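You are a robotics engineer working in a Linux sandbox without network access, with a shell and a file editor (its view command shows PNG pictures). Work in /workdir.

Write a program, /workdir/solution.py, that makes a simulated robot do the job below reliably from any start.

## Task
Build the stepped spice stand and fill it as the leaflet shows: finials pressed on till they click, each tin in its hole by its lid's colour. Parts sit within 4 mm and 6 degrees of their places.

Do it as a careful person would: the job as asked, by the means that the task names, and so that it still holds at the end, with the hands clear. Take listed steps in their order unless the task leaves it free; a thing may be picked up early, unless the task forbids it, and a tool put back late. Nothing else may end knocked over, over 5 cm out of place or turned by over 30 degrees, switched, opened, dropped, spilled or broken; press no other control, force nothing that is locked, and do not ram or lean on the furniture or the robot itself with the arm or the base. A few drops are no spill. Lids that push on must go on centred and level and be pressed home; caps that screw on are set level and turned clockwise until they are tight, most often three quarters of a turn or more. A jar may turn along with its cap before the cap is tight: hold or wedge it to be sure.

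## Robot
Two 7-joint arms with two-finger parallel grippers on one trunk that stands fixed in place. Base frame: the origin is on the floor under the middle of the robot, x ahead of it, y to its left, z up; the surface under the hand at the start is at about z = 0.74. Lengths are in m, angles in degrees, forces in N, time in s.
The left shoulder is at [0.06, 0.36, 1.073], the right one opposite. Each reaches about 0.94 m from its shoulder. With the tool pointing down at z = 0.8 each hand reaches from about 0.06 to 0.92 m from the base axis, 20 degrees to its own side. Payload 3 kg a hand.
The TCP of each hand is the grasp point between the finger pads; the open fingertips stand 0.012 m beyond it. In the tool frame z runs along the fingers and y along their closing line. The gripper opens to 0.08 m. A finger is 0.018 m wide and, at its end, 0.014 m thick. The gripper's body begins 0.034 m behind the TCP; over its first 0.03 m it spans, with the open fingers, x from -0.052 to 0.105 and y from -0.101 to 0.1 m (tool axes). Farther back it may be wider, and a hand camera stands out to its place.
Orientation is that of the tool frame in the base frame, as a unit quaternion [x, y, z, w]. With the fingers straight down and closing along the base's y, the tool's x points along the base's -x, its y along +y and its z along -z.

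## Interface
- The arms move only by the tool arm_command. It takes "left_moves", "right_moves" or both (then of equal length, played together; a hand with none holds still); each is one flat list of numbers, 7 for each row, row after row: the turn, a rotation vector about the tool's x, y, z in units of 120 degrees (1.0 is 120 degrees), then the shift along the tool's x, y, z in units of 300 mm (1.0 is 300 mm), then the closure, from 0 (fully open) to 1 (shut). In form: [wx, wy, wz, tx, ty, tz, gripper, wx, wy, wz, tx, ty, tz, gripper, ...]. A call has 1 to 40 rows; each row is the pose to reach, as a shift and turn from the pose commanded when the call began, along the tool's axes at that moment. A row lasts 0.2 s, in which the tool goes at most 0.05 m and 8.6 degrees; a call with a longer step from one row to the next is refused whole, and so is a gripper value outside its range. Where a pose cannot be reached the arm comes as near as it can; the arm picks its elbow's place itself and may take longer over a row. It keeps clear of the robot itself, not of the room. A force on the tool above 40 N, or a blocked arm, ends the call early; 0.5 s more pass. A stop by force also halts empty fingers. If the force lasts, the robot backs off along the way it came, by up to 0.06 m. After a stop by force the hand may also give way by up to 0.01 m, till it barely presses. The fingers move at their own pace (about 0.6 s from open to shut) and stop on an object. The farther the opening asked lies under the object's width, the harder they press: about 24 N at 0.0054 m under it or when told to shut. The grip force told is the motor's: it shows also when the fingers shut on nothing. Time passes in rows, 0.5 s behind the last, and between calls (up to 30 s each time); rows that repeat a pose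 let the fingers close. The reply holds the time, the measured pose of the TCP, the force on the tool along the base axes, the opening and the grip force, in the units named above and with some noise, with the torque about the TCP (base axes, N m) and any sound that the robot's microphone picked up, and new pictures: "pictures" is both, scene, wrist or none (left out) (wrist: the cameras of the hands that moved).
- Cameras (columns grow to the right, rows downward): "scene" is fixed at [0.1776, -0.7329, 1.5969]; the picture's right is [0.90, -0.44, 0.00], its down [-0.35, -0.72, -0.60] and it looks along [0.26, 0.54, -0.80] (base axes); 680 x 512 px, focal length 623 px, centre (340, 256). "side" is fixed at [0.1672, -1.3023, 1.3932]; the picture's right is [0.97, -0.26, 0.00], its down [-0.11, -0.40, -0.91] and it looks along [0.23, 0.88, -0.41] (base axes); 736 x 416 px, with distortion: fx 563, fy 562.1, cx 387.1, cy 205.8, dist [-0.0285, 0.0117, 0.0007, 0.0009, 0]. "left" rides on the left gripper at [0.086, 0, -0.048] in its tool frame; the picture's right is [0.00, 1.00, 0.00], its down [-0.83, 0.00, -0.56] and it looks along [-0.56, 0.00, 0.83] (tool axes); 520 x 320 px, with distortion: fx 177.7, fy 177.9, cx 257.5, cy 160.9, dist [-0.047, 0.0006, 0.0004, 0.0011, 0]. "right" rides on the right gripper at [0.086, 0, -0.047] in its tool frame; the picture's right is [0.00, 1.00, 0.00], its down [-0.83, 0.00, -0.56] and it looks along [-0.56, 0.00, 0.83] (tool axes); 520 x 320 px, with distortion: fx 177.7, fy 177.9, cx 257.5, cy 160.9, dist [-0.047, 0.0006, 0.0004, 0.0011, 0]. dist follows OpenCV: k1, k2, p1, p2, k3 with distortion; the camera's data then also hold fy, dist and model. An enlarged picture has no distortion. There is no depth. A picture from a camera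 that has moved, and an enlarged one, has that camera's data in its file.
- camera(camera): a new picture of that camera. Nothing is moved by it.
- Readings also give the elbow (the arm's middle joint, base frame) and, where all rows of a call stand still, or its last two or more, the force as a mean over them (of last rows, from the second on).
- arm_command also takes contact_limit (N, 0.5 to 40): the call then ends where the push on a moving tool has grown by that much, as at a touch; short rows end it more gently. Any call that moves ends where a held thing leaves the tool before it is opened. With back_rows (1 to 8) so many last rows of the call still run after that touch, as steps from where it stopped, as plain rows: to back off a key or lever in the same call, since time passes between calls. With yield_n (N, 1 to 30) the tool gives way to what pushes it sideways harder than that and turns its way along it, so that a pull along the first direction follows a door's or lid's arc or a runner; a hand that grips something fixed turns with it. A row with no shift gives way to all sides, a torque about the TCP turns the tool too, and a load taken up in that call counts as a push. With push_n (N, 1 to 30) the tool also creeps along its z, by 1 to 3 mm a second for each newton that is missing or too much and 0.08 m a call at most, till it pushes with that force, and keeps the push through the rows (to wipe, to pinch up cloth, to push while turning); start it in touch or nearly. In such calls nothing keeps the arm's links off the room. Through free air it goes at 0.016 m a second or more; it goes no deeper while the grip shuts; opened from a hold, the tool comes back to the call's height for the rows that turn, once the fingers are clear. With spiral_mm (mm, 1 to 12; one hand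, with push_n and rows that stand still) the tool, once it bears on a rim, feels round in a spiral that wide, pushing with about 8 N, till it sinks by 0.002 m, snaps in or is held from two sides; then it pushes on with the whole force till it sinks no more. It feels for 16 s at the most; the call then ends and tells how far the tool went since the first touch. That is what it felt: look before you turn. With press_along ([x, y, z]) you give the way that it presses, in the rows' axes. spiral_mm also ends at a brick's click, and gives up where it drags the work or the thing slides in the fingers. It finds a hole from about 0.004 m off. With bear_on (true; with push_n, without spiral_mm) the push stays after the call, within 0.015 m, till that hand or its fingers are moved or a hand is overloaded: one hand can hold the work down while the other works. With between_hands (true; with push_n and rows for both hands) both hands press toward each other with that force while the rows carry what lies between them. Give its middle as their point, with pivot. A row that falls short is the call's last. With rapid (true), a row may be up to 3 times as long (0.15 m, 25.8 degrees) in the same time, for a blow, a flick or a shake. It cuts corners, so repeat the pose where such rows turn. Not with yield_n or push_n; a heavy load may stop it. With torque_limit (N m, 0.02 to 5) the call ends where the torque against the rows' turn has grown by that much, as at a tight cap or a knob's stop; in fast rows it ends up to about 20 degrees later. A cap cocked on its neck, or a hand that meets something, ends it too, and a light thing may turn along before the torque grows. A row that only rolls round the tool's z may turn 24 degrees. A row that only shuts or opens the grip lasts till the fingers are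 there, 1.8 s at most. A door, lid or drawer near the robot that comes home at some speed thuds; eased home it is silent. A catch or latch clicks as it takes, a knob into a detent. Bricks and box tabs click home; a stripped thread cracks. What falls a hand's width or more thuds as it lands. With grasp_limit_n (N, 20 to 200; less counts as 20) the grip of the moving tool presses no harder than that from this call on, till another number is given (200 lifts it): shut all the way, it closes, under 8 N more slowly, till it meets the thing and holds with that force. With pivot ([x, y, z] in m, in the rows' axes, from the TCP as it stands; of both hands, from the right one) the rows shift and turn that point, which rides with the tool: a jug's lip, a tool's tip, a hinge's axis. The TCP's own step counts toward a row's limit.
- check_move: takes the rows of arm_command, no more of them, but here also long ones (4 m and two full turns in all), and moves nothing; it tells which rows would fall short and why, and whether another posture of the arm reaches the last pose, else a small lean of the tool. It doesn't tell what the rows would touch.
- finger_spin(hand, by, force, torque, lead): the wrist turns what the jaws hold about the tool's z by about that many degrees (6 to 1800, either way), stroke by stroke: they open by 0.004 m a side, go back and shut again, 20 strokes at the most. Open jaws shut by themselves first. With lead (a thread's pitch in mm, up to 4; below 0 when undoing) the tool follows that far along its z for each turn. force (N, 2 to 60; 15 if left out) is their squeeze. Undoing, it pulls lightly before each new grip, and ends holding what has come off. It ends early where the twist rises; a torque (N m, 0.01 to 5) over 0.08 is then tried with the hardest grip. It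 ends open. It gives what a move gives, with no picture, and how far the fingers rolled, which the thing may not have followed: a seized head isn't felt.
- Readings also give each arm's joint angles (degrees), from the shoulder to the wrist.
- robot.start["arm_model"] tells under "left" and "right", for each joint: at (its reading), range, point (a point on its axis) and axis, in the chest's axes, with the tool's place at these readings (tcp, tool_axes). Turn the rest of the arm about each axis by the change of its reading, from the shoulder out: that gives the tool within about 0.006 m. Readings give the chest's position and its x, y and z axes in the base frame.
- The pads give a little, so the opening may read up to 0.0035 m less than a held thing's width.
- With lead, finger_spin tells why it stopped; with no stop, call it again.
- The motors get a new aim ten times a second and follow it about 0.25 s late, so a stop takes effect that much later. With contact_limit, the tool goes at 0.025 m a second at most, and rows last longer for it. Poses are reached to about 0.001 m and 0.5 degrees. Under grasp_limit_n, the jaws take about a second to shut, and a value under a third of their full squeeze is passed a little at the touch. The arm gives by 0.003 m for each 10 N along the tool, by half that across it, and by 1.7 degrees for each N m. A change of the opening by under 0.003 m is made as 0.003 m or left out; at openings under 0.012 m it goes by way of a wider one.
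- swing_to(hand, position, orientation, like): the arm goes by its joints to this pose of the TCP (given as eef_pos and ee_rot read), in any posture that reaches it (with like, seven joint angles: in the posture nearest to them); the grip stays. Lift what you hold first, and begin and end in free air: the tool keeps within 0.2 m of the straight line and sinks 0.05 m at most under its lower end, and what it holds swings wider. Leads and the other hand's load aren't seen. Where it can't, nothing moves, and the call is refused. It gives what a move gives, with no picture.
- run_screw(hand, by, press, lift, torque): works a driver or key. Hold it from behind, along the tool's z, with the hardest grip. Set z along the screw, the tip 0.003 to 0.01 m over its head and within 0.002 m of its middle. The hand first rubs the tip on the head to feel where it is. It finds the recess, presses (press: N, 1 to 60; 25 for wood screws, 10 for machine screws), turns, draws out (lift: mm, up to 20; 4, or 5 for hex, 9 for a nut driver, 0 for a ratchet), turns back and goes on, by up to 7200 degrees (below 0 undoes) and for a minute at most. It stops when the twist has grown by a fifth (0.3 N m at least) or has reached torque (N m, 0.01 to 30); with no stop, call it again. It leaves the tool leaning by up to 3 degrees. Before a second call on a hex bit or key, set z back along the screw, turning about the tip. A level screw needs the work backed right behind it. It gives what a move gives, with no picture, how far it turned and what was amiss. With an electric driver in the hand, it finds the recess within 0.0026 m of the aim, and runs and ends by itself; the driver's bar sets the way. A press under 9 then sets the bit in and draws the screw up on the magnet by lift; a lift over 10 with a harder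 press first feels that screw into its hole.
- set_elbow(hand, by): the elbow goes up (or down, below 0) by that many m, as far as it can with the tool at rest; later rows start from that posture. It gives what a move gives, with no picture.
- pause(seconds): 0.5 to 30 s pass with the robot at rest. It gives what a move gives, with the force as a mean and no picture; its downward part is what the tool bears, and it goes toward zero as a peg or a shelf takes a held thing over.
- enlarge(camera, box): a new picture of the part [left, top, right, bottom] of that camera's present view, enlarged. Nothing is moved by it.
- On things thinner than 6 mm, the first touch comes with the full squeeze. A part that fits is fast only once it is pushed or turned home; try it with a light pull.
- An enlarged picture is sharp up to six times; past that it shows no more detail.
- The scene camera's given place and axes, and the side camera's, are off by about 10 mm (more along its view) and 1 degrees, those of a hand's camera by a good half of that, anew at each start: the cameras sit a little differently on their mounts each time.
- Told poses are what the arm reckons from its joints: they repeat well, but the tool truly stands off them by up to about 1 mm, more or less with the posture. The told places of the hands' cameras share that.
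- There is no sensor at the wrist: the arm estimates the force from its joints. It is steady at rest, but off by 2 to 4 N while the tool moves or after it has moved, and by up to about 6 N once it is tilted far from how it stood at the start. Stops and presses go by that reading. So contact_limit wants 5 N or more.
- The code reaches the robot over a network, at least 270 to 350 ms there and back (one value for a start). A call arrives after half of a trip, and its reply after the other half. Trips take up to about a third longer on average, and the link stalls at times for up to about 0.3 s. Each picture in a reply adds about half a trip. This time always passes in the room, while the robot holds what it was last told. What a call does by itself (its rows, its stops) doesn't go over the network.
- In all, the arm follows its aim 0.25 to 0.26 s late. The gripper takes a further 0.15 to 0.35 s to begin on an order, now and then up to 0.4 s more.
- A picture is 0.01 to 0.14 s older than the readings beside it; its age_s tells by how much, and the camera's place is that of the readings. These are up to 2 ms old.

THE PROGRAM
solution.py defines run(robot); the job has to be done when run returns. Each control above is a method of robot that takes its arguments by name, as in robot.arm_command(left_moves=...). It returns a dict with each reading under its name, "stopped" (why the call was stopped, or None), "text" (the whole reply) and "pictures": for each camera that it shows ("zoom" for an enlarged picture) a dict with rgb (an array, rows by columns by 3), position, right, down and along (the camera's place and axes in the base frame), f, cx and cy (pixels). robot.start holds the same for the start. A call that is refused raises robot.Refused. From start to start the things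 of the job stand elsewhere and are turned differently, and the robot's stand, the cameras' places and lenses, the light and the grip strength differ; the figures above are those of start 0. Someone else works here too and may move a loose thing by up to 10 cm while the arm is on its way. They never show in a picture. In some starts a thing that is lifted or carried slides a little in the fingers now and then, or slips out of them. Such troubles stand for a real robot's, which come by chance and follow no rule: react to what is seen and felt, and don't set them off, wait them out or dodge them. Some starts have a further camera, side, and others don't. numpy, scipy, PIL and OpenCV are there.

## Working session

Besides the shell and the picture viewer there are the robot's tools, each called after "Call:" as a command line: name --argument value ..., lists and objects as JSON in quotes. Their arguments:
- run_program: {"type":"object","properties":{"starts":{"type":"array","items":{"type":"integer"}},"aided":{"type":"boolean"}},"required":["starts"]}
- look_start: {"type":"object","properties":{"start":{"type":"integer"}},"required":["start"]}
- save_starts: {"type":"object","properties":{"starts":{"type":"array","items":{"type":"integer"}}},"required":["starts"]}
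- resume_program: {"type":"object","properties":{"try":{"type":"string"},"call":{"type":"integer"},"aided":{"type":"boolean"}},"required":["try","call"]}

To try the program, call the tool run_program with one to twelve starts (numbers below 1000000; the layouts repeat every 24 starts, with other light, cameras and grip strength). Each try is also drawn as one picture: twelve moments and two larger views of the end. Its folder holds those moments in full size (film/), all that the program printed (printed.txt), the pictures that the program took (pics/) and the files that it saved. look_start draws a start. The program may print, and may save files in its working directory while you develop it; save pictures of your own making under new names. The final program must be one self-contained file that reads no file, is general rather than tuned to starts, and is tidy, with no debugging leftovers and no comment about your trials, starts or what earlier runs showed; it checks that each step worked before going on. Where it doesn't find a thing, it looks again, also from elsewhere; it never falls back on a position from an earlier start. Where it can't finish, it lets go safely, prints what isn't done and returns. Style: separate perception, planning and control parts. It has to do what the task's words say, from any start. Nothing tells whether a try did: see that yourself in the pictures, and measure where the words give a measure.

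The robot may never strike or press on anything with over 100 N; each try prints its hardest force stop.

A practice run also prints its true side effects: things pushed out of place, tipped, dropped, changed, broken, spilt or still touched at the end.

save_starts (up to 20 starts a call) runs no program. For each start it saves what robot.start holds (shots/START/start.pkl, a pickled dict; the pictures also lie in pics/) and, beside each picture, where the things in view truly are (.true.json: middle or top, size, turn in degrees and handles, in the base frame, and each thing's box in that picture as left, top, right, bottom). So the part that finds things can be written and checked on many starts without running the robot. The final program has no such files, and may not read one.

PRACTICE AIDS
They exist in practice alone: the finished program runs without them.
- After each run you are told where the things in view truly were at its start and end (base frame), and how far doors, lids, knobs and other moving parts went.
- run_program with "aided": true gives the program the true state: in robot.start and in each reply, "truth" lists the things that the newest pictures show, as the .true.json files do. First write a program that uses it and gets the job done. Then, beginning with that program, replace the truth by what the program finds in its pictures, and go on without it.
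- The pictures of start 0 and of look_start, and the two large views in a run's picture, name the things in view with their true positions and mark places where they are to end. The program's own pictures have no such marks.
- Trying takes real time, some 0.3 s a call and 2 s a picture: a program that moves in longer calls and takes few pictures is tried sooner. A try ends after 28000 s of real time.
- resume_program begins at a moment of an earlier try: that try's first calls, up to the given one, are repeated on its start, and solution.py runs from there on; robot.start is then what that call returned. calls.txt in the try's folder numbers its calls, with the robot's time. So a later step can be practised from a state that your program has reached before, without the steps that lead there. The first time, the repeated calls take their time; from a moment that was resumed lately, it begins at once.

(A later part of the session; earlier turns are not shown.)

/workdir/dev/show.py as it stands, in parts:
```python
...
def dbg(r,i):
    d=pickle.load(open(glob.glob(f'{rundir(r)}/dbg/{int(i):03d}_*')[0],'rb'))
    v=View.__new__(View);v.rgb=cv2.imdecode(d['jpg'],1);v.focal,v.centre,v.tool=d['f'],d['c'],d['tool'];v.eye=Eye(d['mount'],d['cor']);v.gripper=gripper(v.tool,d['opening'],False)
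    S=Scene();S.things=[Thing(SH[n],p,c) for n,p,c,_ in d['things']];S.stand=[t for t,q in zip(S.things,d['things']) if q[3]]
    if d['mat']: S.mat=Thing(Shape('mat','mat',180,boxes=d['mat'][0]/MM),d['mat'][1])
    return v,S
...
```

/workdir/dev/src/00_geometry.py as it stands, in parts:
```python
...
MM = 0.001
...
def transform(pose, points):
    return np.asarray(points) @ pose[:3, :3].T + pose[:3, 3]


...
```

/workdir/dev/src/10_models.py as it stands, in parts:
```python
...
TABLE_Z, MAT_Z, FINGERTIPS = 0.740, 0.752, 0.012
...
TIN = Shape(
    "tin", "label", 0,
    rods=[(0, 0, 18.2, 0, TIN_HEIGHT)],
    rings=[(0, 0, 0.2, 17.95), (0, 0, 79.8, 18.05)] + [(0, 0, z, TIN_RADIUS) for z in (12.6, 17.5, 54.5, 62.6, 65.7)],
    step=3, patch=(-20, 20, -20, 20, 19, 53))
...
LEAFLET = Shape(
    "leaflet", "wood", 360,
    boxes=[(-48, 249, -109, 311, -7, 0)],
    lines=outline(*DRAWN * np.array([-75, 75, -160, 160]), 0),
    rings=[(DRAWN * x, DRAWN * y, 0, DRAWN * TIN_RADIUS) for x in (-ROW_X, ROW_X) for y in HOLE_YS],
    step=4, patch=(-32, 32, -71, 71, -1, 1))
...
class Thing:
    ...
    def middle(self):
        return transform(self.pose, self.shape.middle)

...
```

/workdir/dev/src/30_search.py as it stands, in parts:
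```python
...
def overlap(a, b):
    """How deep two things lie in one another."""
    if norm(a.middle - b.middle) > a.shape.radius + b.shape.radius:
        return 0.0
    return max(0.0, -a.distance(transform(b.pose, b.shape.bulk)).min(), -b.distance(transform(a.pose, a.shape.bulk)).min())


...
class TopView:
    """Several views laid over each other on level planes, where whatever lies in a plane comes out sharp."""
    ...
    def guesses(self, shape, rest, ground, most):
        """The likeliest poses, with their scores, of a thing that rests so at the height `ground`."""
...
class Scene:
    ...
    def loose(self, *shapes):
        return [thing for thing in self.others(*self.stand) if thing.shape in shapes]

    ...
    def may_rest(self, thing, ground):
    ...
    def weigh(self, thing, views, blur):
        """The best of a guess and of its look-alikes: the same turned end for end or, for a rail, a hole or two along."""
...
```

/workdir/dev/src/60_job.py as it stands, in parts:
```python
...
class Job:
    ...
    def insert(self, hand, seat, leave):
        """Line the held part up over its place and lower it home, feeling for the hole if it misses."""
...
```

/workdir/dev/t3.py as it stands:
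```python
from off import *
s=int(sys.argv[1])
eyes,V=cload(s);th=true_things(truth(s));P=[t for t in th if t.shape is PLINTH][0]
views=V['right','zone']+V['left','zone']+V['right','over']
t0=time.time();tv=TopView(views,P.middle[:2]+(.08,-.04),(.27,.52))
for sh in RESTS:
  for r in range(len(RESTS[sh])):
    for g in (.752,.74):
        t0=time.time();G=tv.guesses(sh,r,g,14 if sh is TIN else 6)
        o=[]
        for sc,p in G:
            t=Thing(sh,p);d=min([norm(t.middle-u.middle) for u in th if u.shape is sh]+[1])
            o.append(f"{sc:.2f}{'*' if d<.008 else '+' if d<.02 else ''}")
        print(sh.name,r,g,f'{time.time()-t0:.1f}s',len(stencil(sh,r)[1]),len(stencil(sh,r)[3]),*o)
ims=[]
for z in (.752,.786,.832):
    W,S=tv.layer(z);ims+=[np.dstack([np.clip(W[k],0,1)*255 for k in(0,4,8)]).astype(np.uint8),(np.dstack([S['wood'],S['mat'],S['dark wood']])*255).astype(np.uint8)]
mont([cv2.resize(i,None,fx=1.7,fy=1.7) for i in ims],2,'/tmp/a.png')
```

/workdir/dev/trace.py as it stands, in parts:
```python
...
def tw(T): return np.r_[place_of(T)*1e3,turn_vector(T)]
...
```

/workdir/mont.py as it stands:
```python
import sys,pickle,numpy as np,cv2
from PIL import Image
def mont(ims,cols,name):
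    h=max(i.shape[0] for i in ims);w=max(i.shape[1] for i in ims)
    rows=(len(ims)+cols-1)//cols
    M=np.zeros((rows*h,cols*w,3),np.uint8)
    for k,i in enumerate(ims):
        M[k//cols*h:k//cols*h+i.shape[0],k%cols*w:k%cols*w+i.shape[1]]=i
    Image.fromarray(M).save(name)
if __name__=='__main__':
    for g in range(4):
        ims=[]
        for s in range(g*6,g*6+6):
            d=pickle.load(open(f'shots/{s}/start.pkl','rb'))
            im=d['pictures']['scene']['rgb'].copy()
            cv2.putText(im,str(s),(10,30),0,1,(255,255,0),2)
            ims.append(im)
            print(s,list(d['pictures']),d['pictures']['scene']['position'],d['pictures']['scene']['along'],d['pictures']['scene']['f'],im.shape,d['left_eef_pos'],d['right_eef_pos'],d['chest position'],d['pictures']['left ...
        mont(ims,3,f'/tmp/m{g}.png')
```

```bash
cd /workdir && cat dev/src/60_job.py; cat dev/build.sh dev/trace.py dev/show.py dev/tr dev/e6.py dev/sub.py
```

```text
# ======================================================================================
# The job
# ======================================================================================

def patch(middle, half_x, half_y, height=0.0):
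    """Points that span a piece of the table."""
    return np.asarray(middle) + np.array(list(product((-half_x, 0, half_x), (-half_y, 0, half_y), (0, height))))


def close_ups(things, margin):
    """Sets of points for pictures of things of one shape: one set or, if they are long, one for each end."""
    shape = things[0].shape
    low, high = shape.low - margin, shape.high + margin
    spans = [(low[1], -0.04), (0.04, high[1])] if high[1] > 0.1 else [(low[1], high[1])]
    boxes = [list(product((low[0], high[0]), span, (low[2], high[2]))) for span in spans]
    return [np.vstack([transform(thing.pose, box) for thing in things]) for box in boxes]


class Job:
    ATTEMPTS = 8

    def __init__(self, robot):
        self.scene, self.seats = Scene(), []
        self.hands = {name: Hand(robot, name) for name in ("right", "left")}
        self.arms = [hand.arm for hand in self.hands.values()]
        self.out, self.failed = set(self.hands), []

    @property
    def plinth(self):
        return self.scene.stand[0]

    # ---------------------------------------------------------------- moving

    def hand_for(self, point):
        """The hand on a point's side; near the middle, the one that is at work."""
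        return max(self.hands.values(), key=lambda hand: bool(hand.load) + hand.arm.side * point[1] + 0.2 * (hand.name in self.out))

    def go(self, hand, pose):
        """Take a hand to a pose, clear of all known things and with the other hand out of the way."""
        for other in self.hands.values():
            if other is not hand:
                self.park(other)
        self.out.add(hand.name)
        self.move(hand, pose)

    def move(self, hand, pose):
        apart = [hand.load.thing] if hand.load else []
        opening = max(hand.opening, hand.FULL_OPENING * (1 - hand.closure))
        hand.travel(Clearance(self.scene, *apart).route(hand.arm, hand.pose, pose, opening, hand.load))

    def park(self, hand):
        if hand.name in self.out:
            self.move(hand, tool_pose((0.36, 0.56 * hand.arm.side, 1.08), 0))
            self.out.remove(hand.name)

    def look_from(self, hand, camera, heading, tilt, *patches):
        self.go(hand, hand.stance_to_see(np.asarray(camera), heading, tilt))
        return [hand.look(points) for points in patches]

    # ---------------------------------------------------------------- looking round

    def find_plinth(self):
        hand = self.hands["right"]
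        for x, y in ((0.42, -0.12), (0.5, 0.1), (0.5, -0.3), (0.32, 0.0)):
            middle = np.array([x + 0.1, y, MAT_Z])
            views = self.look_from(hand, (x, y, 1.22), 0, 18, patch(middle, 0.28, 0.42))
            self.scene.find(PLINTH, TopView(views, middle[:2], (0.28, 0.35)), blur=6 * MM)
            if self.scene.things:
                self.scene.stand = self.scene.things[:1]
                return views
        raise Trouble("no plinth in sight")

    def circle_plinth(self, hand):
        """Views of the plinth from all round and from far to the hand's side, to calibrate its camera by."""
        middle, side, views = place_of(self.plinth.pose), hand.arm.side, []
        for heading, tilt, slant in ((20, 10, 15), (-50, 28, 0), (-110, 0, 28), (-170, 22, 8)):
            camera = middle + 0.29 * (UP - np.tan(np.radians(slant)) * turn(z=side * heading)[:3, 0])
            views += self.look_from(hand, camera, side * heading, tilt, patch(middle + (0.02, 0, 0), 0.1, 0.17, 0.02))
        for y in (0.15, 0.37):
            patches = [patch(middle + (x, side * (0.1 + y / 2), 0), 0.14, 0.22, 0.08) for x in (-0.02, 0.2)]
            views += self.look_from(hand, middle + (0.02, side * y, 0.38), 0, 18, *patches)
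        return views

    def calibrate(self, hand, views, spread):
        """Find the camera's true mount, and which way round the plinth stands."""
        fit([Group([self.plinth], spread)], views, [], 12 * MM, hand.eye)
        _, plinth = self.scene.weigh(self.plinth, views, MM)
        self.plinth.pose = plinth.pose
        if credit(self.plinth, views, []) < LIKELY:
            raise Trouble(f"the {hand.name} camera doesn't show the plinth clearly")

    def survey(self):
        """Find all things, calibrate both cameras and read the leaflet."""
        scene, right, left = self.scene, self.hands["right"], self.hands["left"]
        views = self.find_plinth()
        views += self.circle_plinth(right)
        self.calibrate(right, views, (15, 15, 0.3, 0.05, 0.05, 3))
        self.read_order(right)
        views += self.circle_plinth(left)
        self.calibrate(left, [view for view in views if view.eye is left.eye], (0.5, 0.5, 0.1, 0.05, 0.05, 0.3))
        middle, half = self.plinth.middle[:2] + (0.08, -0.04), (0.3, 0.56)
        scene.mat = find_mat(views, middle, half)
        high = [view for view in views if place_of(view.pose)[2] > 1.1]
        self.find_missing(high, TopView(high, middle, half, scene.loose(LEAFLET)))
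        for hand in self.hands.values():
            groups = [Group([thing], scene.looseness(thing)) for thing in scene.things]
            fit(groups, [view for view in views if view.eye is hand.eye], [], 1.5 * MM, hand.eye)

    def read_order(self, hand):
        """Find the leaflet behind the plinth and take the places of the tins from it."""
        middle, views = place_of(self.plinth.pose), []
        for y in (-0.16, -0.03, -0.3, 0.12):
            views += self.look_from(hand, middle + (0.12, y, 0.36), 0, 8, patch(middle + (0.35, y, 0), 0.07, 0.24, 0.08))
            if len(views) > 1:
                self.scene.find(LEAFLET, TopView(views, middle[:2] + (0.35, -0.1), (0.12, 0.42)))
                for colours in filter(None, (read_leaflet(leaflet, views) for leaflet in self.scene.loose(LEAFLET))):
                    self.seats = stand_seats(colours)
                    return
        raise Trouble("the leaflet can't be read")

    def find_missing(self, views, top):
        for shape in self.scene.KIT:
            self.scene.find(shape, top)
        self.scene.name_tins(views)

    def inspect(self, spot):
        """Look at the things round a point from three sides, and bring the scene up to date there."""
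        hand, middle, views = self.hand_for(spot), np.array([*spot[:2], MAT_Z]), []
        for x, y in ((-0.1, -0.09), (0.02, 0.0), (-0.1, 0.09)):
            views += self.look_from(hand, middle + (x, y, 0.38), 0, 18, patch(middle, 0.17, 0.2, 0.06))
        top = TopView(views, middle[:2], (0.19, 0.22), self.scene.loose(LEAFLET) + ([hand.load.thing] if hand.load else []))
        self.scene.review(top)
        self.find_missing(views, top)

    def search(self, near):
        """Look round a point, and then all over the table for as long as a part is missing."""
        self.inspect(near)
        zones = [place_of(self.plinth.pose) + (x, y, 0) for x in (-0.03, 0.22) for y in (-0.5, -0.24, 0.02, 0.28, 0.5)]
        for zone in sorted(zones, key=lambda zone: norm(zone[:2] - near[:2])):
            if any(map(self.scene.missing, self.scene.PARTS)):
                self.inspect(zone)

    # ---------------------------------------------------------------- handling

    def take(self, plan):
        """Look at a thing from close by, and grip it."""
        hand, thing, grip = self.hands[plan.arm.name], plan.thing, plan.grip
        back = max(0.0, thing.corners[:, 2].max() - plan.take[2, 3]) + 30 * MM
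        hand.closure = 1 - grip.wide / hand.FULL_OPENING
        self.go(hand, backed_off(plan.take, back))
        held_as, place = inverse(thing.pose) @ plan.take, thing.middle
        views = [hand.look(points) for points in close_ups([thing], 22 * MM)]
        if self.scene.settle(thing, views, 3 * MM) < LIKELY:
            self.scene.things.remove(thing)
            raise Trouble(f"the {thing.name} isn't where it was", place)
        if thing.shape is TIN and not self.scene.confirm_colour(thing, views):
            raise Trouble(f"the tin has a {thing.colour} lid", place)
        tool = thing.pose @ held_as
        if hand.creep([backed_off(tool, back - 8 * MM), tool], 5 * MM, 10)["stopped"]:
            raise Trouble(f"the fingers met something on their way to the {thing.name}", place)
        hand.set_opening(0.0)
        if not -5 * MM < hand.opening - grip.width < 3 * MM:
            hand.set_opening(grip.wide)
            raise Trouble(f"the fingers missed the {thing.name}", place)
        hand.load = Load(thing, inverse(tool) @ thing.pose, grip.width, thing.pose)
        return hand

    def sight(self, hand, seat, blur):
        """Measure in the same pictures how the hand holds its part and where the stand is."""
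        thing, scene = hand.load.thing, self.scene
        guides = [guide.thing for guide, _ in seat.guides]
        goal = Thing(thing.shape, nearest_alike(seat.goal(self.plinth), thing.shape, thing.pose))
        views = [hand.look(points) for points in close_ups([thing, goal], 20 * MM)]
        if scene.fit_held(thing, views[-1].tool, views, blur) < 0.45:
            raise Trouble(f"the {thing.name} isn't in the fingers as it was", thing.middle)
        hand.load.pose = inverse(views[-1].tool) @ thing.pose
        fit([Group(scene.stand, (2, 2, 0.3, 0.05, 0.05, 0.5))], views, scene.things, blur)
        if guides:
            fit([Group([guide], (0.5, 0.5, 0.1, 0.2, 0.2, 0.2)) for guide in guides], views, scene.things, 0.7 * MM)
        support, count = edge_support(scene.stand, views, scene.things)
        if support < 0.4 and count > 30:
            raise Trouble("the stand isn't where it was", self.plinth.middle)

    def insert(self, hand, seat, leave):
        """Line the held part up over its place and lower it home, feeling for the hole if it misses."""
        def tool_at(height):
            goal = nearest_alike(seat.goal(self.plinth), seat.shape, leave @ hand.load.pose)
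            return shift(z=height) @ goal @ inverse(hand.load.pose)

        def height():
            return hand.load.thing.pose[2, 3] - seat.goal(self.plinth)[2, 3]

        rest = (leave @ hand.load.pose)[2, 3] - seat.goal(self.plinth)[2, 3]
        rest = rest if rest > 1.5 * MM and seat.fall else 0.0
        overview = 90 * MM if seat.shape is RISER else seat.entry + 25 * MM
        self.go(hand, tool_at(overview))
        for _ in range(3):
            self.sight(hand, seat, 3 * MM)
            hand.travel([tool_at(seat.entry + 5 * MM)], 15 * MM)
            self.sight(hand, seat, MM)
            end = tool_at(rest or -5 * MM)
            hand.creep([tool_at(seat.entry + 2 * MM), end], 2.5 * MM, 7)
            if height() > rest + 4 * MM:
                hand.feel_in()
                if rest + 4 * MM < height() < seat.entry - 3 * MM:
                    hand.creep([shift(z=end[2, 3] - hand.pose[2, 3]) @ hand.pose], 2.5 * MM, 10)
            if height() < rest + 4 * MM:
                return
            hand.travel([shift(z=overview - height()) @ hand.pose], 15 * MM)
        raise Trouble(f"the {seat.name} doesn't go into its place", hand.load.thing.middle)

    def press(self, hand, finial):
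        """Press a finial that stands on its pin with the shut fingertips, till it clicks."""
        hand.closure = 1.0
        tips = shift(z=FINIAL_HEIGHT * MM + FINGERTIPS) @ FINGERS_DOWN
        _, touch = best_stance(Clearance(self.scene, finial), hand.arm, frame(place_of(finial.pose)), FINIAL, tips, 0.0)
        for force in (20, 30):
            self.go(hand, shift(z=12 * MM) @ touch)
            hand.set_opening(0.0)
            hand.creep([shift(z=-22 * MM) @ touch], 1.5 * MM, force)
            if hand.clicked:
                break
        hand.closure = 0.7
        hand.travel([shift(z=20 * MM) @ touch], 15 * MM)

    def set_down(self, hand, leave):
        """Lower the held thing till it stands, and let go of it."""
        self.go(hand, shift(z=20 * MM) @ leave)
        hand.creep([shift(z=-10 * MM) @ leave], 2.5 * MM, 7)
        self.let_go(hand)

    def let_go(self, hand):
        """Open the fingers a little and lift them clear."""
        thing, width = hand.load.thing, hand.load.width
        hand.load = None
        hand.set_opening(width + 2 * RELEASE_GAP)
        rise = max(0.0, thing.corners[:, 2].max() - hand.pose[2, 3]) + 35 * MM
        hand.travel([backed_off(hand.aim.pose, rise)], 15 * MM)

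    def roll(self, plan):
        """Roll a thing away from what it lies against, and look where it has come to rest."""
        hand = self.hands[plan.arm.name]
        hand.closure = 1.0
        self.go(hand, shift(z=20 * MM) @ plan.take)
        hand.set_opening(0.0)
        hand.creep([shift(z=-6 * MM) @ plan.take], 1.5 * MM, 5)
        stroke = plan.leave @ inverse(plan.take)
        hand.follow(hand.arm.way(hand.aim.pose, stroke @ hand.aim.pose, 4 * MM, 2), push_n=5)
        hand.travel([shift(z=40 * MM) @ plan.leave], 10 * MM)
        self.search(plan.thing.middle)

    def seated(self, hand, seat, thing):
        """Check from above that a part sits in its place."""
        scene = self.scene
        thing.pose = nearest_alike(seat.goal(self.plinth), seat.shape, thing.pose)
        views = [hand.look(points) for points in close_ups([thing], 22 * MM)]
        groups = [Group(scene.stand, (1, 1, 0.3, 0.05, 0.05, 0.3)), Group([thing], (1, 1, 0.7, 0.5, 0.5, 0.5))]
        fit(groups, views, scene.things, 1.5 * MM)
        return edge_support([thing], views, scene.things)[0] > 0.48 and seat.holds(thing, self.plinth)

    # ---------------------------------------------------------------- the steps

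    def qualms(self, arm, grip):
        """What speaks against an arm and a grip: that the arm is parked, or that they have failed before."""
        return 1.0 * (arm.name not in self.out) + sum(0.3 + 0.4 * (used is grip) for by, used in self.failed if by is arm)

    def plan_for(self, seat):
        """The best transfer of a loose part straight to its seat, or None."""
        grips = [grip for grip in GRIPS[seat.shape] if not grip.leans]
        return cheapest(plan_transfer(self.scene, self.arms, thing, [seat.goal(self.plinth)], seat.fall, grips, self.qualms)
                        for thing in self.candidates(seat))

    def candidates(self, seat):
        return [thing for thing in self.scene.loose(seat.shape) if thing.colour == seat.colour]

    def rearrange(self, thing):
        """Make a part easier to take: stand it on a free spot, else lay it there, else roll it clear."""
        for rest in range(len(RESTS[thing.shape])):
            spots = free_spots(self.scene, thing, thing.middle, rest)
            plan = plan_transfer(self.scene, self.arms, thing, spots, 0.0, GRIPS[thing.shape], self.qualms)
            if plan:
                self.failed.append((plan.arm, plan.grip))
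                return self.set_down(self.take(plan), plan.leave)
        plan = thing.shape.period == 0 and lean_of(thing.pose) > 45 and plan_roll(self.scene, self.arms, thing)
        if not plan:
            raise Trouble(f"no way to take the {thing.name}", thing.middle)
        return self.roll(plan)

    def carry_to(self, seat):
        """Bring a loose part to its seat, by way of a free spot if need be. Returns the hand and the part."""
        plan = self.plan_for(seat)
        for _ in range(3):
            if plan is None and self.candidates(seat):
                self.rearrange(self.candidates(seat)[0])
                plan = self.plan_for(seat)
        if plan is None:
            raise Trouble(f"no way to bring the {seat.name} to its place", self.plinth.middle)
        self.failed.append((plan.arm, plan.grip))
        hand = self.take(plan)
        hand.clicked = False
        self.insert(hand, seat, plan.leave)
        self.let_go(hand)
        if not self.seated(hand, seat, plan.thing):
            raise Trouble(f"the {seat.name} doesn't sit in its place", plan.thing.middle)
        return hand, plan.thing

    def bring(self, seat):
        there = [thing for thing in self.candidates(seat) if seat.holds(thing, self.plinth)]
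        hand, thing = (self.hand_for(there[0].middle), there[0]) if there else self.carry_to(seat)
        if seat.shape is FINIAL and (there or not hand.clicked):
            self.press(hand, thing)
            if not self.seated(hand, seat, thing):
                raise Trouble(f"the {seat.name} came off its pin", thing.middle)
            if not hand.clicked:
                print(f"{seat.name}: pressed hard, but no click was heard")
        seat.thing = thing
        self.scene.stand.append(thing)

    def put_away(self, hand):
        """Set the held thing on a free spot or, if there is none, where it was taken from."""
        load, clearance = hand.load, Clearance(self.scene, hand.load.thing)
        hold, opening = inverse(load.pose), load.width + 2 * RELEASE_GAP
        stances = (best_stance(clearance, hand.arm, spot, load.thing.shape, hold, opening)
                   for spot in free_spots(self.scene, load.thing, place_of(load.origin)))
        self.set_down(hand, next((tool for cost, tool in stances if cost < np.inf), load.origin @ hold))

    def empty_hands(self):
        """Put away what a hand still holds, and forget where a thing is that has slipped out."""
        for hand in self.hands.values():
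            if hand.load and hand.opening < hand.load.width - 6 * MM:
                self.scene.things.remove(hand.load.thing)
                hand.load = None
            if hand.load:
                self.put_away(hand)

    def fill(self, seat):
        """Bring a part to its seat; after any trouble, empty the hands, look round and begin again."""
        self.failed, place = [], None
        for _ in range(self.ATTEMPTS):
            try:
                self.empty_hands()
                if place is not None:
                    self.search(place)
                if not self.candidates(seat):
                    self.search(self.plinth.middle)
                if self.candidates(seat):
                    self.bring(seat)
                return
            except Trouble as trouble:
                print(f"{seat.name}: {trouble}")
                place = trouble.place

    def build(self):
        """Take the steps in the leaflet's order. Only a part that carries others ends the job if it fails."""
        self.survey()
        if any(map(self.scene.missing, self.scene.PARTS)):
            self.search(self.plinth.middle + (0.05, 0.3, 0))
        for seat in self.seats:
            self.fill(seat)
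            if seat.thing is None and seat.shape not in (FINIAL, TIN):
                return

    def withdraw(self):
        """Let go of everything and take both hands away from the stand."""
        for _ in range(self.ATTEMPTS):
            try:
                self.empty_hands()
                for hand in self.hands.values():
                    self.park(hand)
                return
            except Trouble as trouble:
                print(f"while withdrawing: {trouble}")

    def run(self):
        try:
            self.build()
        except Trouble as trouble:
            print(f"giving up: {trouble}")
        self.withdraw()
        undone = [seat.name for seat in self.seats if seat.thing is None] if self.seats else ["the whole stand"]
        print("not done: " + ", ".join(undone) if undone else "the stand is built and filled")


def run(robot):
    Job(robot).run()
#!/bin/sh
# build.sh [extra files]: dev build with trace; build.sh final: clean build
cd /workdir/dev
if [ "$1" = final ]; then cat src/*.py > ../solution.py; else cat src/*.py trace.py "$@" > ../solution.py; fi
python3 -m py_compile ../solution.py && wc -l ../solution.py


# ---- development trace (not part of the final file) ----
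import pickle, time, traceback, os
np.set_printoptions(precision=2,suppress=True,linewidth=200)
_log=open('trace.txt','w');_T=[0.0];_N=[0,0];_J=[None]
def say(*a): print(f'{_T[0]:6.1f} c{_N[0]}',*a,file=_log,flush=True)
def tw(T): return np.r_[place_of(T)*1e3,turn_vector(T)]
class Spy:
    def __init__(s,r): s.r=r;s.start=r.start;s.Refused=r.Refused
    def __getattr__(s,n):
        def f(**k):
            d=getattr(s.r,n)(**k);_N[0]+=1;_T[0]=d.get('t',_T[0])
            if n!='enlarge':
                a=k.get('hand') or('left' if 'left_moves' in k else 'right');m=k.get(a+'_moves',[0]*7)
                extra=[l for l in d['text'].splitlines() if not l.startswith(("t:","left_","right_","chest")) and "joints allow" not in l]
                say('  ',n[:3],a[0],len(m)//7,(np.array(m[-4:-1])*300).round(1),{x:y for x,y in k.items() if 'moves' not in x} or '','->',np.array(d.get(a+'_eef_pos',[0]))*1e3,'F',d.get(a+'_wrist_force'),'w',d.get(a+'_gripper_width'),d.get(a+'_grip_force'),*[l.replace('the force on the tool changed by as much as was asked','LIM').split('; the commanded')[0] for l in extra])
            return d
        return f
SH={s.name:s for s in(PLINTH,SIDE,RISER,RAIL,FINIAL,TIN,LEAFLET)}
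_V=[]
def snap(tag,views=None):
    """save the newest view with the present beliefs"""
    j=_J[0];os.makedirs('dbg',exist_ok=True)
    for v in views or _V[-1:]:
        _N[1]+=1
        pickle.dump(dict(jpg=cv2.imencode('.png',v.rgb)[1],f=v.focal,c=v.centre,tool=v.tool,mount=v.eye.mount,cor=v.eye.correction,opening=v.opening,things=[(t.shape.name,t.pose,t.colour,t in j.scene.stand) for t in j.scene.things],eyes={n:(h.eye.mount,h.eye.correction) for n,h in j.hands.items()},out=j.out,mat=j.scene.mat and (j.scene.mat.shape.boxes,j.scene.mat.pose)),open(f'dbg/{_N[1]:03d}_{tag}.pkl','wb'))
def hook(cls,name,after=None,before=None):
    f=getattr(cls,name)
    def g(s,*a,**k):
        b=before(s,*a) if before else None
        try: r=f(s,*a,**k)
        except Trouble as e:
            if not hasattr(e,'told'): e.told=1;say('TROUBLE',name,e);snap('trouble')
            raise
        if after: after(s,r,b,*a)
        return r
    setattr(cls,name,g)
def _look(s,v,b,*a): v.opening=s.opening;_V.append(v);del _V[:-30]
hook(Hand,'look',_look)
def _survey(s,r,b):
    say('SURVEY',{sh.name:s.scene.missing(sh) for sh in s.scene.KIT if s.scene.missing(sh)},*[tw(h.eye.correction) for h in s.hands.values()],'cpu',round(time.process_time()));snap('survey',_V)
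hook(Job,'survey',_survey)
def _off(s,seat,t):
    g=seat.goal(s.plinth);return tw(inverse(g)@nearest_alike(t.pose,t.shape,g))
def _last(t): return _V[-2:] if t.shape.high[1]>.1 else _V[-1:]
def _sight(s,r,b,hand,seat,*a):
    t=hand.load.thing;g=seat.goal(s.plinth)
    say('sight',seat.name,'slid',tw(hand.load.pose@inverse(b[0])),'stand',tw(inverse(b[1])@s.plinth.pose)[[0,1,2,5]],'goal',tw(inverse(b[2])@g)[[0,1,2,5]],'off',_off(s,seat,t),'cr',round(credit(t,_last(t),s.scene.things),2),round(edge_support(s.scene.stand,_last(t),s.scene.things)[0],2),f'#{_N[1]+1}');snap('sight',_last(t))
hook(Job,'sight',_sight,lambda s,h,seat,*a:(h.load.pose,s.plinth.pose,seat.goal(s.plinth)))
def _take(s,r,b,plan,*a):
    t=plan.thing;say('TOOK',t.name,'moved',tw(inverse(b)@t.pose),'cr',round(credit(t,_last(t),s.scene.things),2),lid_tint(t,_V[-1:],s.scene.things) if t.shape is TIN else '',f'#{_N[1]+1}');snap('take',_last(t))
hook(Job,'take',_take,lambda s,p,*a:(say('TAKE',p.thing.name,p.arm.name,round(p.cost,1),place_of(p.grip.pose)*1e3,'at',p.thing.middle*1e3,'lean',round(lean_of(p.thing.pose)),*[round(heading_of(x@FINGERS_DOWN)) for x in(p.take,p.leave)]),p.thing.pose)[1])
def _seated(s,r,b,hand,seat,t):
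    say('SEATED',seat.name,r,_off(s,seat,t),round(credit(t,_last(t),s.scene.things),2),f'#{_N[1]+1}','cpu',round(time.process_time()));snap('seated',_last(t))
hook(Job,'seated',_seated)
_S=[None]
hook(Job,'insert',lambda s,r,b,hand,seat,*a:say('INSERTED',seat.name,_off(s,seat,hand.load.thing)),lambda s,h,seat,*a:_S.__setitem__(0,seat))
hook(Hand,'feel_in',lambda h,r,b,*a:say('FELT',_S[0].name,b,'->',_off(_J[0],_S[0],h.load.thing)),lambda h,*a:_off(_J[0],_S[0],h.load.thing))
def _insp(s,r,b,spot):
    say('INSPECT',np.array(spot[:2]),'gone',[t.name for t in b if t not in s.scene.things],'new',[(t.name,(t.middle*1e3).round().tolist(),round(lean_of(t.pose))) for t in s.scene.things if t not in b],'missing',{sh.name:s.scene.missing(sh) for sh in s.scene.KIT if s.scene.missing(sh)},f'#{_N[1]+1}');snap('inspect',_V[-3:])
hook(Job,'inspect',_insp,lambda s,*a:list(s.scene.things))
hook(Job,'press',lambda s,r,b,h,*a:say('PRESSED',h.clicked));hook(Job,'bring');hook(Job,'roll',lambda s,r,b,p:say('ROLLED',p.thing.name,p.arm.name,tw(p.take),tw(p.leave)[:3]));hook(Job,'set_down',lambda s,*a:say('SETDOWN'))
def run(robot):
    j=_J[0]=Job(Spy(robot))
    try: j.run()
    except Exception as e: say(traceback.format_exc());print('EXC',repr(e))
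    say('END',sum(s.thing is not None for s in j.seats));print('seated',sum(s.thing is not None for s in j.seats),'t',_T[0],'cpu',round(time.process_time()))
"""show.py run ids... : overlay of saved beliefs"""
from off import *
SH={s.name:s for s in(PLINTH,SIDE,RISER,RAIL,FINIAL,TIN,LEAFLET)}
def rundir(r): return sorted(glob.glob(f'/workdir/runs/{r}' if '_' in str(r) else f'/workdir/runs/*_start{r}'))[-1]
def dbg(r,i):
    d=pickle.load(open(glob.glob(f'{rundir(r)}/dbg/{int(i):03d}_*')[0],'rb'))
    v=View.__new__(View);v.rgb=cv2.imdecode(d['jpg'],1);v.focal,v.centre,v.tool=d['f'],d['c'],d['tool'];v.eye=Eye(d['mount'],d['cor']);v.gripper=gripper(v.tool,d['opening'],False)
    S=Scene();S.things=[Thing(SH[n],p,c) for n,p,c,_ in d['things']];S.stand=[t for t,q in zip(S.things,d['things']) if q[3]]
    if d['mat']: S.mat=Thing(Shape('mat','mat',180,boxes=d['mat'][0]/MM),d['mat'][1])
    return v,S
if __name__=='__main__':
    ims=[];r=sys.argv[1];args=sys.argv[2:]
    for a in args:
        if ':' in a: r,a=a.split(':')
        v,S=dbg(r,a.rstrip('r'));im=draw(v,[] if a.endswith('r') else S.things,1.5 if len(args)<5 else 1);cv2.putText(im,f'{r}:{a}',(4,14),0,.5,(255,255,0));ims.append(im)
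    mont(ims,2 if len(args)<5 else 3,'/tmp/a.png')
#!/bin/sh
# tr START [from-regex] [n]: trace lines (all lines from regex on, else only the summary lines)
case $1 in *_*) d=/workdir/runs/$1;; *) d=$(ls -d /workdir/runs/*_start$1 | tail -1);; esac
if [ -n "$2" ]; then awk "/$2/{p=1} p" $d/trace.txt | head -${3:-30}; else grep -v '    arm ' $d/trace.txt; fi | sed -E 's/  +/ /g; s/\[ /[/g; s/ \]/]/g' | cut -c1-${W:-230}


# ---- experiment: lay things in awkward places, then let the job recover ----
def run(robot):
    j=_J[0]=Job(Spy(robot));S=j.scene
    def lay(thing,pose,tag):
        p=plan_transfer(S,j.arms,thing,pose if isinstance(pose,list) else [pose],0.0,GRIPS[thing.shape],j.qualms)
        say('LAY',tag,p is not None)
        if p:
            try: j.set_down(j.take(p),p.leave)
            except Trouble as e: say('lay failed',e);j.empty_hands()
        return p
    def nudge(thing,way,dist,z):
        """push a thing with the shut fingertips"""
        way=unit(np.array([*way,0.]));c=Clearance(S,thing);a=thing.middle*(1,1,0)+z*UP-way*(thing.shape.high[0]+.022)
        cost,arm,tool=min(((c.cost(arm,t,0),arm,t) for arm in j.arms for t in [tool_pose(a,bearing(way)+k) for k in(0,180)]),key=lambda x:x[0])
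        say('NUDGE',thing.name,cost)
        if cost<np.inf:
            h=j.hands[arm.name];h.closure=1.;j.go(h,shift(z=.09)@tool);h.set_opening(0);h.travel([tool],15*MM);h.creep([shift(*way*dist)@tool],3*MM,8);h.travel([shift(z=.1)@h.pose],15*MM);j.inspect(thing.middle)
    try:
        j.survey()
        mode=int(os.getcwd().split('start')[-1].split('_')[0])%4
        P=j.plinth.pose
        if mode in(0,1):
            t=min(S.loose(SIDE),key=lambda t:t.middle[1])
            lay(t,[frame(place_of(s))@turn(z=0)@frame(-place_of(s))@s for s in free_spots(S,t,t.middle,1+mode)],'side lying')
        for seat in j.seats[:5]: j.fill(seat)
        for k,t in enumerate(S.loose(FINIAL)[:2]):
            lay(t,shift(*(place_of(P)+(.13+.06*k,-.1,0)))@turn(z=45+90*mode+180*k)@stencil(FINIAL,1)[0],'finial lying')
        j.inspect(place_of(P)+(.15,-.1,0))
        for seat in j.seats[5:9]: j.fill(seat)
        for k,seat in enumerate(j.seats[9:12]):
            t=j.candidates(seat)[0]
            if k==0:
                lay(t,P@shift(.075+.05,.04)@turn(z=180*(mode%2))@stencil(TIN,1)[0],'tin by plinth');j.inspect(t.middle);t=j.candidates(seat)[0];nudge(t,(-1,0),.03,MAT_Z+.022)
            if k==1:
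                lay(t,P@shift(.2,-.05)@turn(z=180*(mode%2))@stencil(TIN,1)[0],'tin to leaflet');j.inspect(t.middle);t=j.candidates(seat)[0];nudge(t,(1,0),.07,MAT_Z+.022)
            if k==2:
                lay(t,P@shift(.18,0)@turn(z=90+60*mode)@stencil(TIN,1)[0],'tin lying');j.inspect(t.middle)
            j.fill(seat)
        j.withdraw()
    except Exception as e: say(traceback.format_exc());print('EXC',repr(e))
    print('seated',sum(s.thing is not None for s in j.seats),'of 12')
def sub(f,a,b,n=1):
    f=f if '/' in f or f.endswith('.py') else __import__('glob').glob(f'/workdir/dev/src/{f}*')[0]
    s=open(f).read();assert a in s,(f,a);open(f,'w').write(s.replace(a,b,n))
def cut(f,a,b,new):
    """replace from a up to (not including) b"""
    f=f if '/' in f or f.endswith('.py') else __import__('glob').glob(f'/workdir/dev/src/{f}*')[0]
    s=open(f).read();i=s.index(a);j=s.index(b,i) if b else len(s);open(f,'w').write(s[:i]+new+s[j:])
```

```bash
cd /workdir/dev && cat off.py | head -60; cat /tmp/t3.py; W=200 ./tr 017_start5 | tail -30
```

```text
"""offline helpers"""
import sys,glob,pickle,json,time
sys.path.insert(0,'/workdir')
from mont import mont
for _f in sorted(glob.glob('/workdir/dev/src/*.py')): exec(compile(open(_f).read(),_f,'exec'))
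np.set_printoptions(precision=3,suppress=True,linewidth=170)
STARTS=[0,2,4,5,9,10,11,14,15,17,19,23]
def truth(s):
    T={}
    for c in ['scene','side','left','right']:
        for t in json.load(open(f'/workdir/shots/{s}/pics/000_{c}.true.json'))['things']: T[(t['name'],tuple(t['centre']))]=t
    return list(T.values())
def load(s,cam=False):
    L=pickle.load(open(f'/workdir/runs/007_start{s}/log.pkl','rb'));d=pickle.load(open(f'/workdir/shots/{s}/start.pkl','rb'))
    eyes={}
    for a in('left','right'):
        T=frame(d[a+'_eef_pos'],Rotation.from_quat(d[a+'_ee_rot']).as_matrix())
        eyes[a]=Eye(inverse(T)@camera_pose(d['pictures'][a]))
    V={}
    for l in L: V.setdefault((l['arm'],l['tag']),[]).append(View(l['pic'],eyes[l['arm']],.08))
    return eyes,V
def draw(view,things,scale=1.5,others=None):
    im=cv2.resize(view.rgb,None,fx=scale,fy=scale,interpolation=cv2.INTER_CUBIC)
    for t in things:
        tr=Trace(t,view,things if others is None else others,.0006)
        if tr.count:
            for u,m in zip(view.project(tr.points)[0],tr.matches()):
                cv2.circle(im,tuple(np.round(((u+.5)*scale-.5)*16).astype(int)),9,(0,255,255) if m>.4 else (255,0,255),-1,16,4)
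    return im
def tw(T): return np.r_[place_of(T)*1e3,turn_vector(T)]
SHAPES={'rack plinth':PLINTH,'holed rail':RAIL,'stepped side':SIDE,'riser block':RISER}
LID={'basil':'green','caraway':'brown','chilli':'red','fennel':'teal','juniper':'blue','mace':'orange','mustard':'yellow','nigella':'black','sesame':'white','sumac':'purple'}
def true_things(tr):
    out=[]
    for t in tr:
        if t['name'] in SHAPES: sh=SHAPES[t['name']];out.append(Thing(sh,frame(t['centre'])@turn(z=t['yaw']+90)@frame(-sh.middle)))
        elif t['name'].endswith(' tin'): out.append(Thing(TIN,frame(t['centre'])@turn(x=-t['tilt'])@frame(-TIN.middle),LID[t['name'][:-4]]))
    return out
def cload(s):
    eyes,V=load(s);S=pickle.load(open('/tmp/cal.pkl','rb'))
    for a in eyes: eyes[a].correction=S[s][a]
    return eyes,V
import sys;sys.path.insert(0,'/workdir/dev')
from show import *
arms=[Arm(n,(0,0,1.073)) for n in('right','left')]
q=lambda a,g:0
def ladder(S,t):
    t0=time.time()
    for rest in range(len(RESTS[t.shape])):
        p=plan_transfer(S,arms,t,free_spots(S,t,t.middle,rest),0.,GRIPS[t.shape],q)
        if p: return f'rest {rest} {p.arm.name} grip {GRIPS[t.shape].index(p.grip)} cost {p.cost:.1f} to {place_of(p.leave).round(2)} {time.time()-t0:.1f}s'
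    p=t.shape.period==0 and plan_roll(S,arms,t)
    return (f'roll {p.arm.name} {p.cost:.1f} lean {lean_of(p.take@FINGERS_DOWN):.0f} {place_of(p.leave)-place_of(p.take)}' if p else 'NONE')+f' {time.time()-t0:.1f}s'
if __name__=='__main__':
  v,S=dbg('016_start13',122)
  for t in S.loose(TIN):
    if lean_of(t.pose)>45: print(t.name,t.middle,ladder(S,t))
  v,S=dbg('016_start1',50);V=[dbg('016_start1',i)[0] for i in(50,51,52)]
  r=S.loose(RAIL)[0];S.things.remove(r);w,t=S.weigh(r,V,3*MM);print(w,t.middle,lean_of(t.pose))
  for ids,c in(((47,48,49),(.53,-.05)),((62,63,64),(.48,-.05))):
    v,S=dbg('016_start1',ids[0]);V=[dbg('016_start1',i)[0] for i in ids];t0=time.time()
    S.find(RAIL,TopView(V,c,(.19,.22),S.loose(LEAFLET)));print([(t.middle,lean_of(t.pose),credit(t,V,S.things)) for t in S.loose(RAIL)],time.time()-t0)
 429.3 c217 TOOK brown tin moved [-0.84 -1.23 -2.18 -0.03 -0.14 0.] cr 0.79 [0.25 -0.26 3.85] #82
 442.5 c222 SETDOWN
 455.1 c229 INSPECT [0.66 -0.14] gone [] new [] missing {} #83
 455.1 c229 NUDGE brown tin 0.7621034500169623
 487.4 c243 INSPECT [0.66 -0.14] gone ['brown tin'] new [] missing {'tin': 1} #86
 499.3 c249 INSPECT [0.46 -0.09] gone [] new [] missing {'tin': 1} #89
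 510.0 c255 INSPECT [0.43 -0.07] gone [] new [] missing {'tin': 1} #92
 521.3 c261 INSPECT [0.68 -0.07] gone [] new [] missing {'tin': 1} #95
 533.3 c267 INSPECT [0.43 -0.33] gone [] new [] missing {'tin': 1} #98
 547.5 c274 INSPECT [0.43 0.19] gone [] new [] missing {'tin': 1} #101
 562.1 c281 INSPECT [0.68 -0.33] gone [] new [] missing {'tin': 1} #104
 576.6 c288 INSPECT [0.68 0.19] gone [] new [] missing {'tin': 1} #107
 589.3 c295 INSPECT [0.43 -0.59] gone [] new [] missing {'tin': 1} #110
 600.7 c302 INSPECT [0.43 0.41] gone [] new [] missing {'tin': 1} #113
 611.7 c309 INSPECT [0.68 -0.59] gone [] new [] missing {'tin': 1} #116
 624.8 c316 INSPECT [0.68 0.41] gone [] new [] missing {'tin': 1} #119
 624.8 c316 LAY tin lying True
 624.8 c316 TAKE red tin left 3.8 [6.5 0. 40.] at [553.63 293.02 758.62] lean 90 -91 -122
 637.0 c320 TOOK red tin moved [-0.66 -1.63 -1.14 -0.31 0.15 -0.] cr 0.88 [0.59 -0.17 4.05] #122
 648.4 c324 SETDOWN
 656.6 c330 INSPECT [0.64 -0.09] gone [] new [] missing {'tin': 1} #123
 656.6 c330 TAKE red tin left 4.1 [0. 0. 65.] at [638.89 -88.7 770.22] lean 90 58 -107
 670.2 c334 TOOK red tin moved [-0.29 -0.67 -0.81 -0.01 0.59 0.] cr 0.91 [1.05 -0.15 4.1] #126
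 683.6 c339 SETDOWN
 683.6 c339 TAKE red tin left 1.6 [0. 0. 59.] at [620.53 -127.43 792.8] lean 0 -47 -92
 692.7 c343 TOOK red tin moved [0.39 1.14 -1. 0.29 0.09 -0.26] cr 0.82 [0.87 -0.15 4.11] #127
 696.0 c345 sight red tin slid [-0.94 0.57 -0.55 0.27 -0. 0.] stand [0.9 -0.15 -0.45 -0.08] goal [0.76 -0.81 -0.43 -0.08] off [-1.36 0.64 64.93 0.32 0.14 0.] cr 0.76 0.88 #128
 698.2 c347 sight red tin slid [-0.25 0.06 0.2 -0.02 0.12 -0.] stand [0.18 0.12 -0.34 0.2] goal [0.14 -0.12 -0.33 0.2] off [-0.68 0.34 43.93 0.44 0.15 0.] cr 0.78 0.87 #129
 703.9 c348 INSERTED red tin [-0.14 0.2 0.49 0.18 0.07 0.]
 707.5 c351 SEATED red tin True [-0.84 0.49 -0.7 0.32 -0.1 0.] 0.83 #130 cpu 79
```

```bash
cd /workdir/dev && cat > /tmp/t4.py <<'E'
import sys;sys.path.insert(0,'/workdir/dev')
from show import *
for run,ids,c in(('017_start5',(86,87,88),(.66,-.14)),('017_start5',(95,96,97),(.68,-.07)),('017_start19',(84,85,86),(.66,-.14))):
    v,S=dbg(run,ids[0]);V=[dbg(run,i)[0] for i in ids]
    L=S.loose(LEAFLET)[0];print(run,'leaflet',tw(L.pose),'foot',transform(L.pose,[(-.048,0,0),(-.048,.1,0)]),'plinth',tw(S.stand[0].pose))
    for ig in(S.loose(LEAFLET),[]):
        top=TopView(V,c,(.19,.22),ig)
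        g=sorted([(sc,Thing(TIN,p),gr) for gr in(MAT_Z,TABLE_Z) for sc,p in top.guesses(TIN,1,gr,40)],key=lambda x:-x[0])
        g=[x for x in g if x[1].middle[0]>.72][:3]
        for sc,t,gr in g:
            w,t2=S.weigh(t,V,3*MM);print('  ',len(ig),round(sc,2),gr,S.may_rest(t,gr),t2.middle,round(w,2),'ov',round(overlap(t2,L)*1e3,1))
E
python3 /tmp/t4.py; python3 show.py 017_start5 86 87 88 96
```

```text
017_start5 leaflet [ 834.951 -129.418  786.306    4.063  -60.961    3.42 ] foot [[ 0.812 -0.13   0.744]
 [ 0.803 -0.031  0.747]] plinth [461.238 -87.562 752.364   0.091   0.507  -2.456]
   1 0.16 0.74 True [ 0.741 -0.116  0.756] 0.25 ov 0.0
   1 0.16 0.74 True [ 0.741 -0.1    0.758] 0.24 ov 0.0
   1 0.16 0.74 True [ 0.744 -0.008  0.759] 0.23 ov 0.0
   0 0.24 0.74 True [ 0.801 -0.145  0.758] 0.75 ov 2.2
   0 0.2 0.752 False [ 0.784 -0.151  0.771] 0.3 ov 3.7
   0 0.19 0.752 False [ 0.791 -0.15   0.77 ] 0.28 ov 8.3
017_start5 leaflet [ 834.951 -129.418  786.306    4.063  -60.961    3.42 ] foot [[ 0.812 -0.13   0.744]
 [ 0.803 -0.031  0.747]] plinth [461.314 -87.645 752.584  -0.006   0.481  -2.427]
   1 0.17 0.74 True [ 0.744 -0.013  0.756] 0.24 ov 0.0
   1 0.17 0.74 True [ 0.743 -0.022  0.759] 0.24 ov 0.0
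   1 0.16 0.74 True [0.746 0.084 0.759] 0.25 ov 0.0
   0 0.24 0.74 True [ 0.8   -0.145  0.759] 0.75 ov 1.6
   0 0.22 0.752 False [ 0.785 -0.15   0.771] 0.31 ov 3.6
   0 0.22 0.752 False [ 0.79  -0.15   0.771] 0.32 ov 6.7
017_start19 leaflet [ 807.211 -110.648  784.84     0.522  -61.286   -2.602] foot [[ 0.784 -0.109  0.743]
 [ 0.787 -0.009  0.746]] plinth [458.836 -26.052 751.808   0.021   0.245  -0.185]
   1 0.23 0.74 True [ 0.741 -0.077  0.756] 0.33 ov 0.0
   1 0.22 0.74 True [ 0.74  -0.143  0.758] 0.34 ov 0.0
   1 0.2 0.74 True [ 0.74  -0.091  0.757] 0.31 ov 0.0
   0 0.24 0.74 True [ 0.754 -0.082  0.766] 0.34 ov 2.8
   0 0.23 0.752 False [ 0.746 -0.079  0.772] 0.34 ov 0.0
   0 0.23 0.752 False [ 0.762 -0.082  0.768] 0.44 ov 7.0
```

View /tmp/a.png

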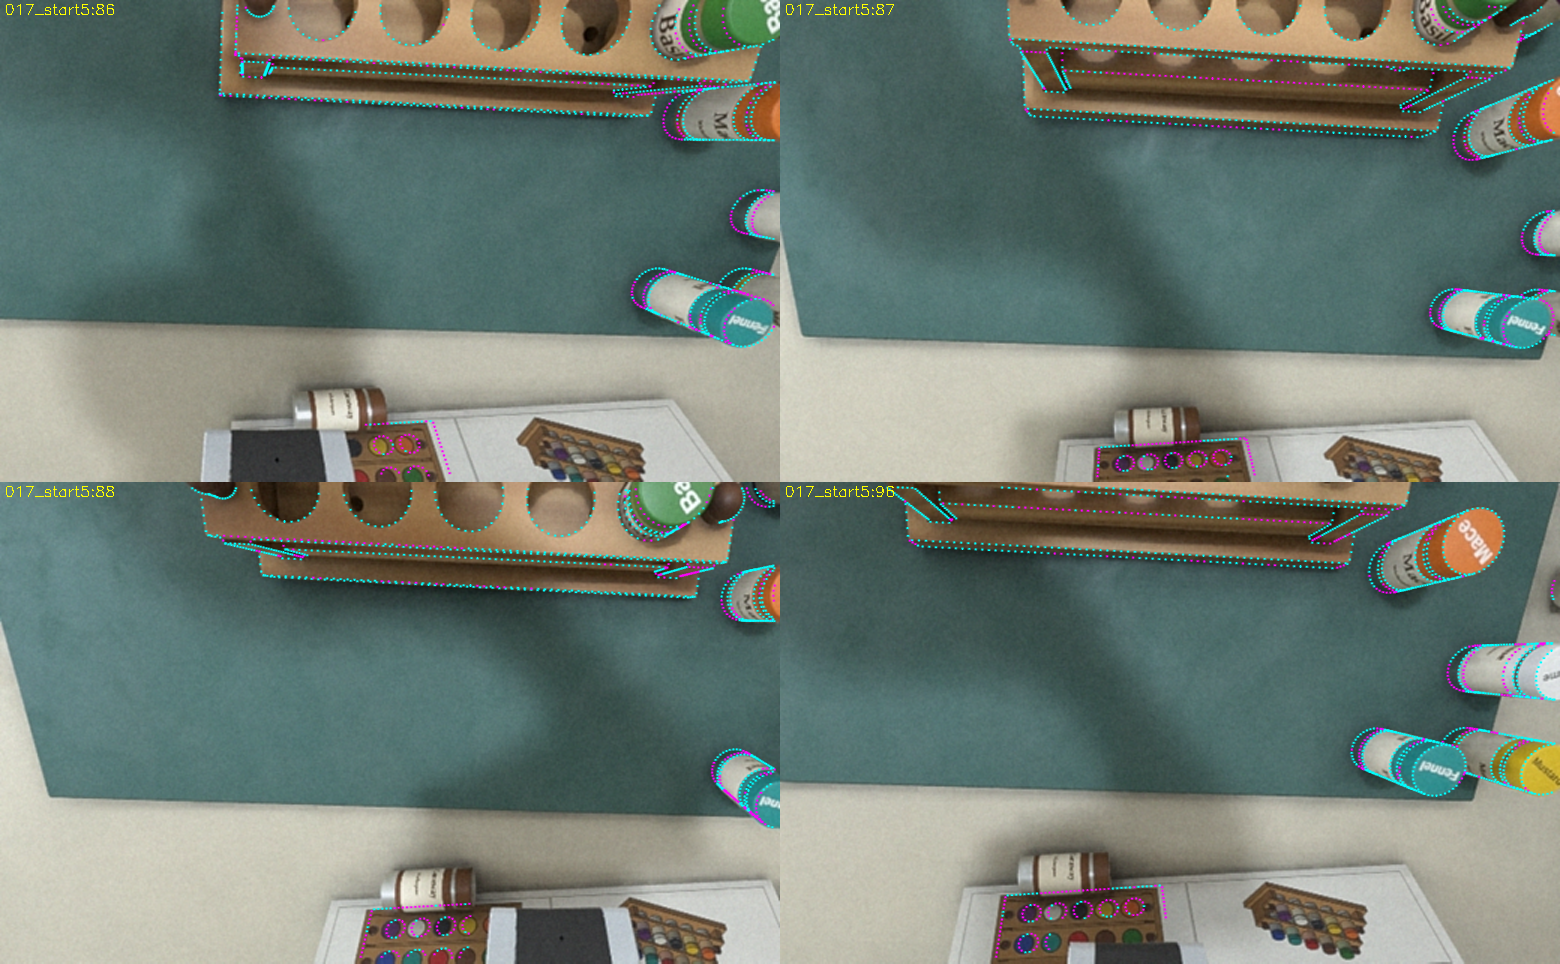

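```bash
cd /workdir/dev && python3 show.py 017_start19 84 85 86 94; ls ../runs/017_start19; grep -i "caraway" -r ../runs/017_start19/*.txt ../runs/017_start19/*.json 2>/dev/null | head -5 | cut -c1-400
```

```text
calls.txt
dbg
film
film.png
pics
printed.txt
solution.py
trace.txt
```

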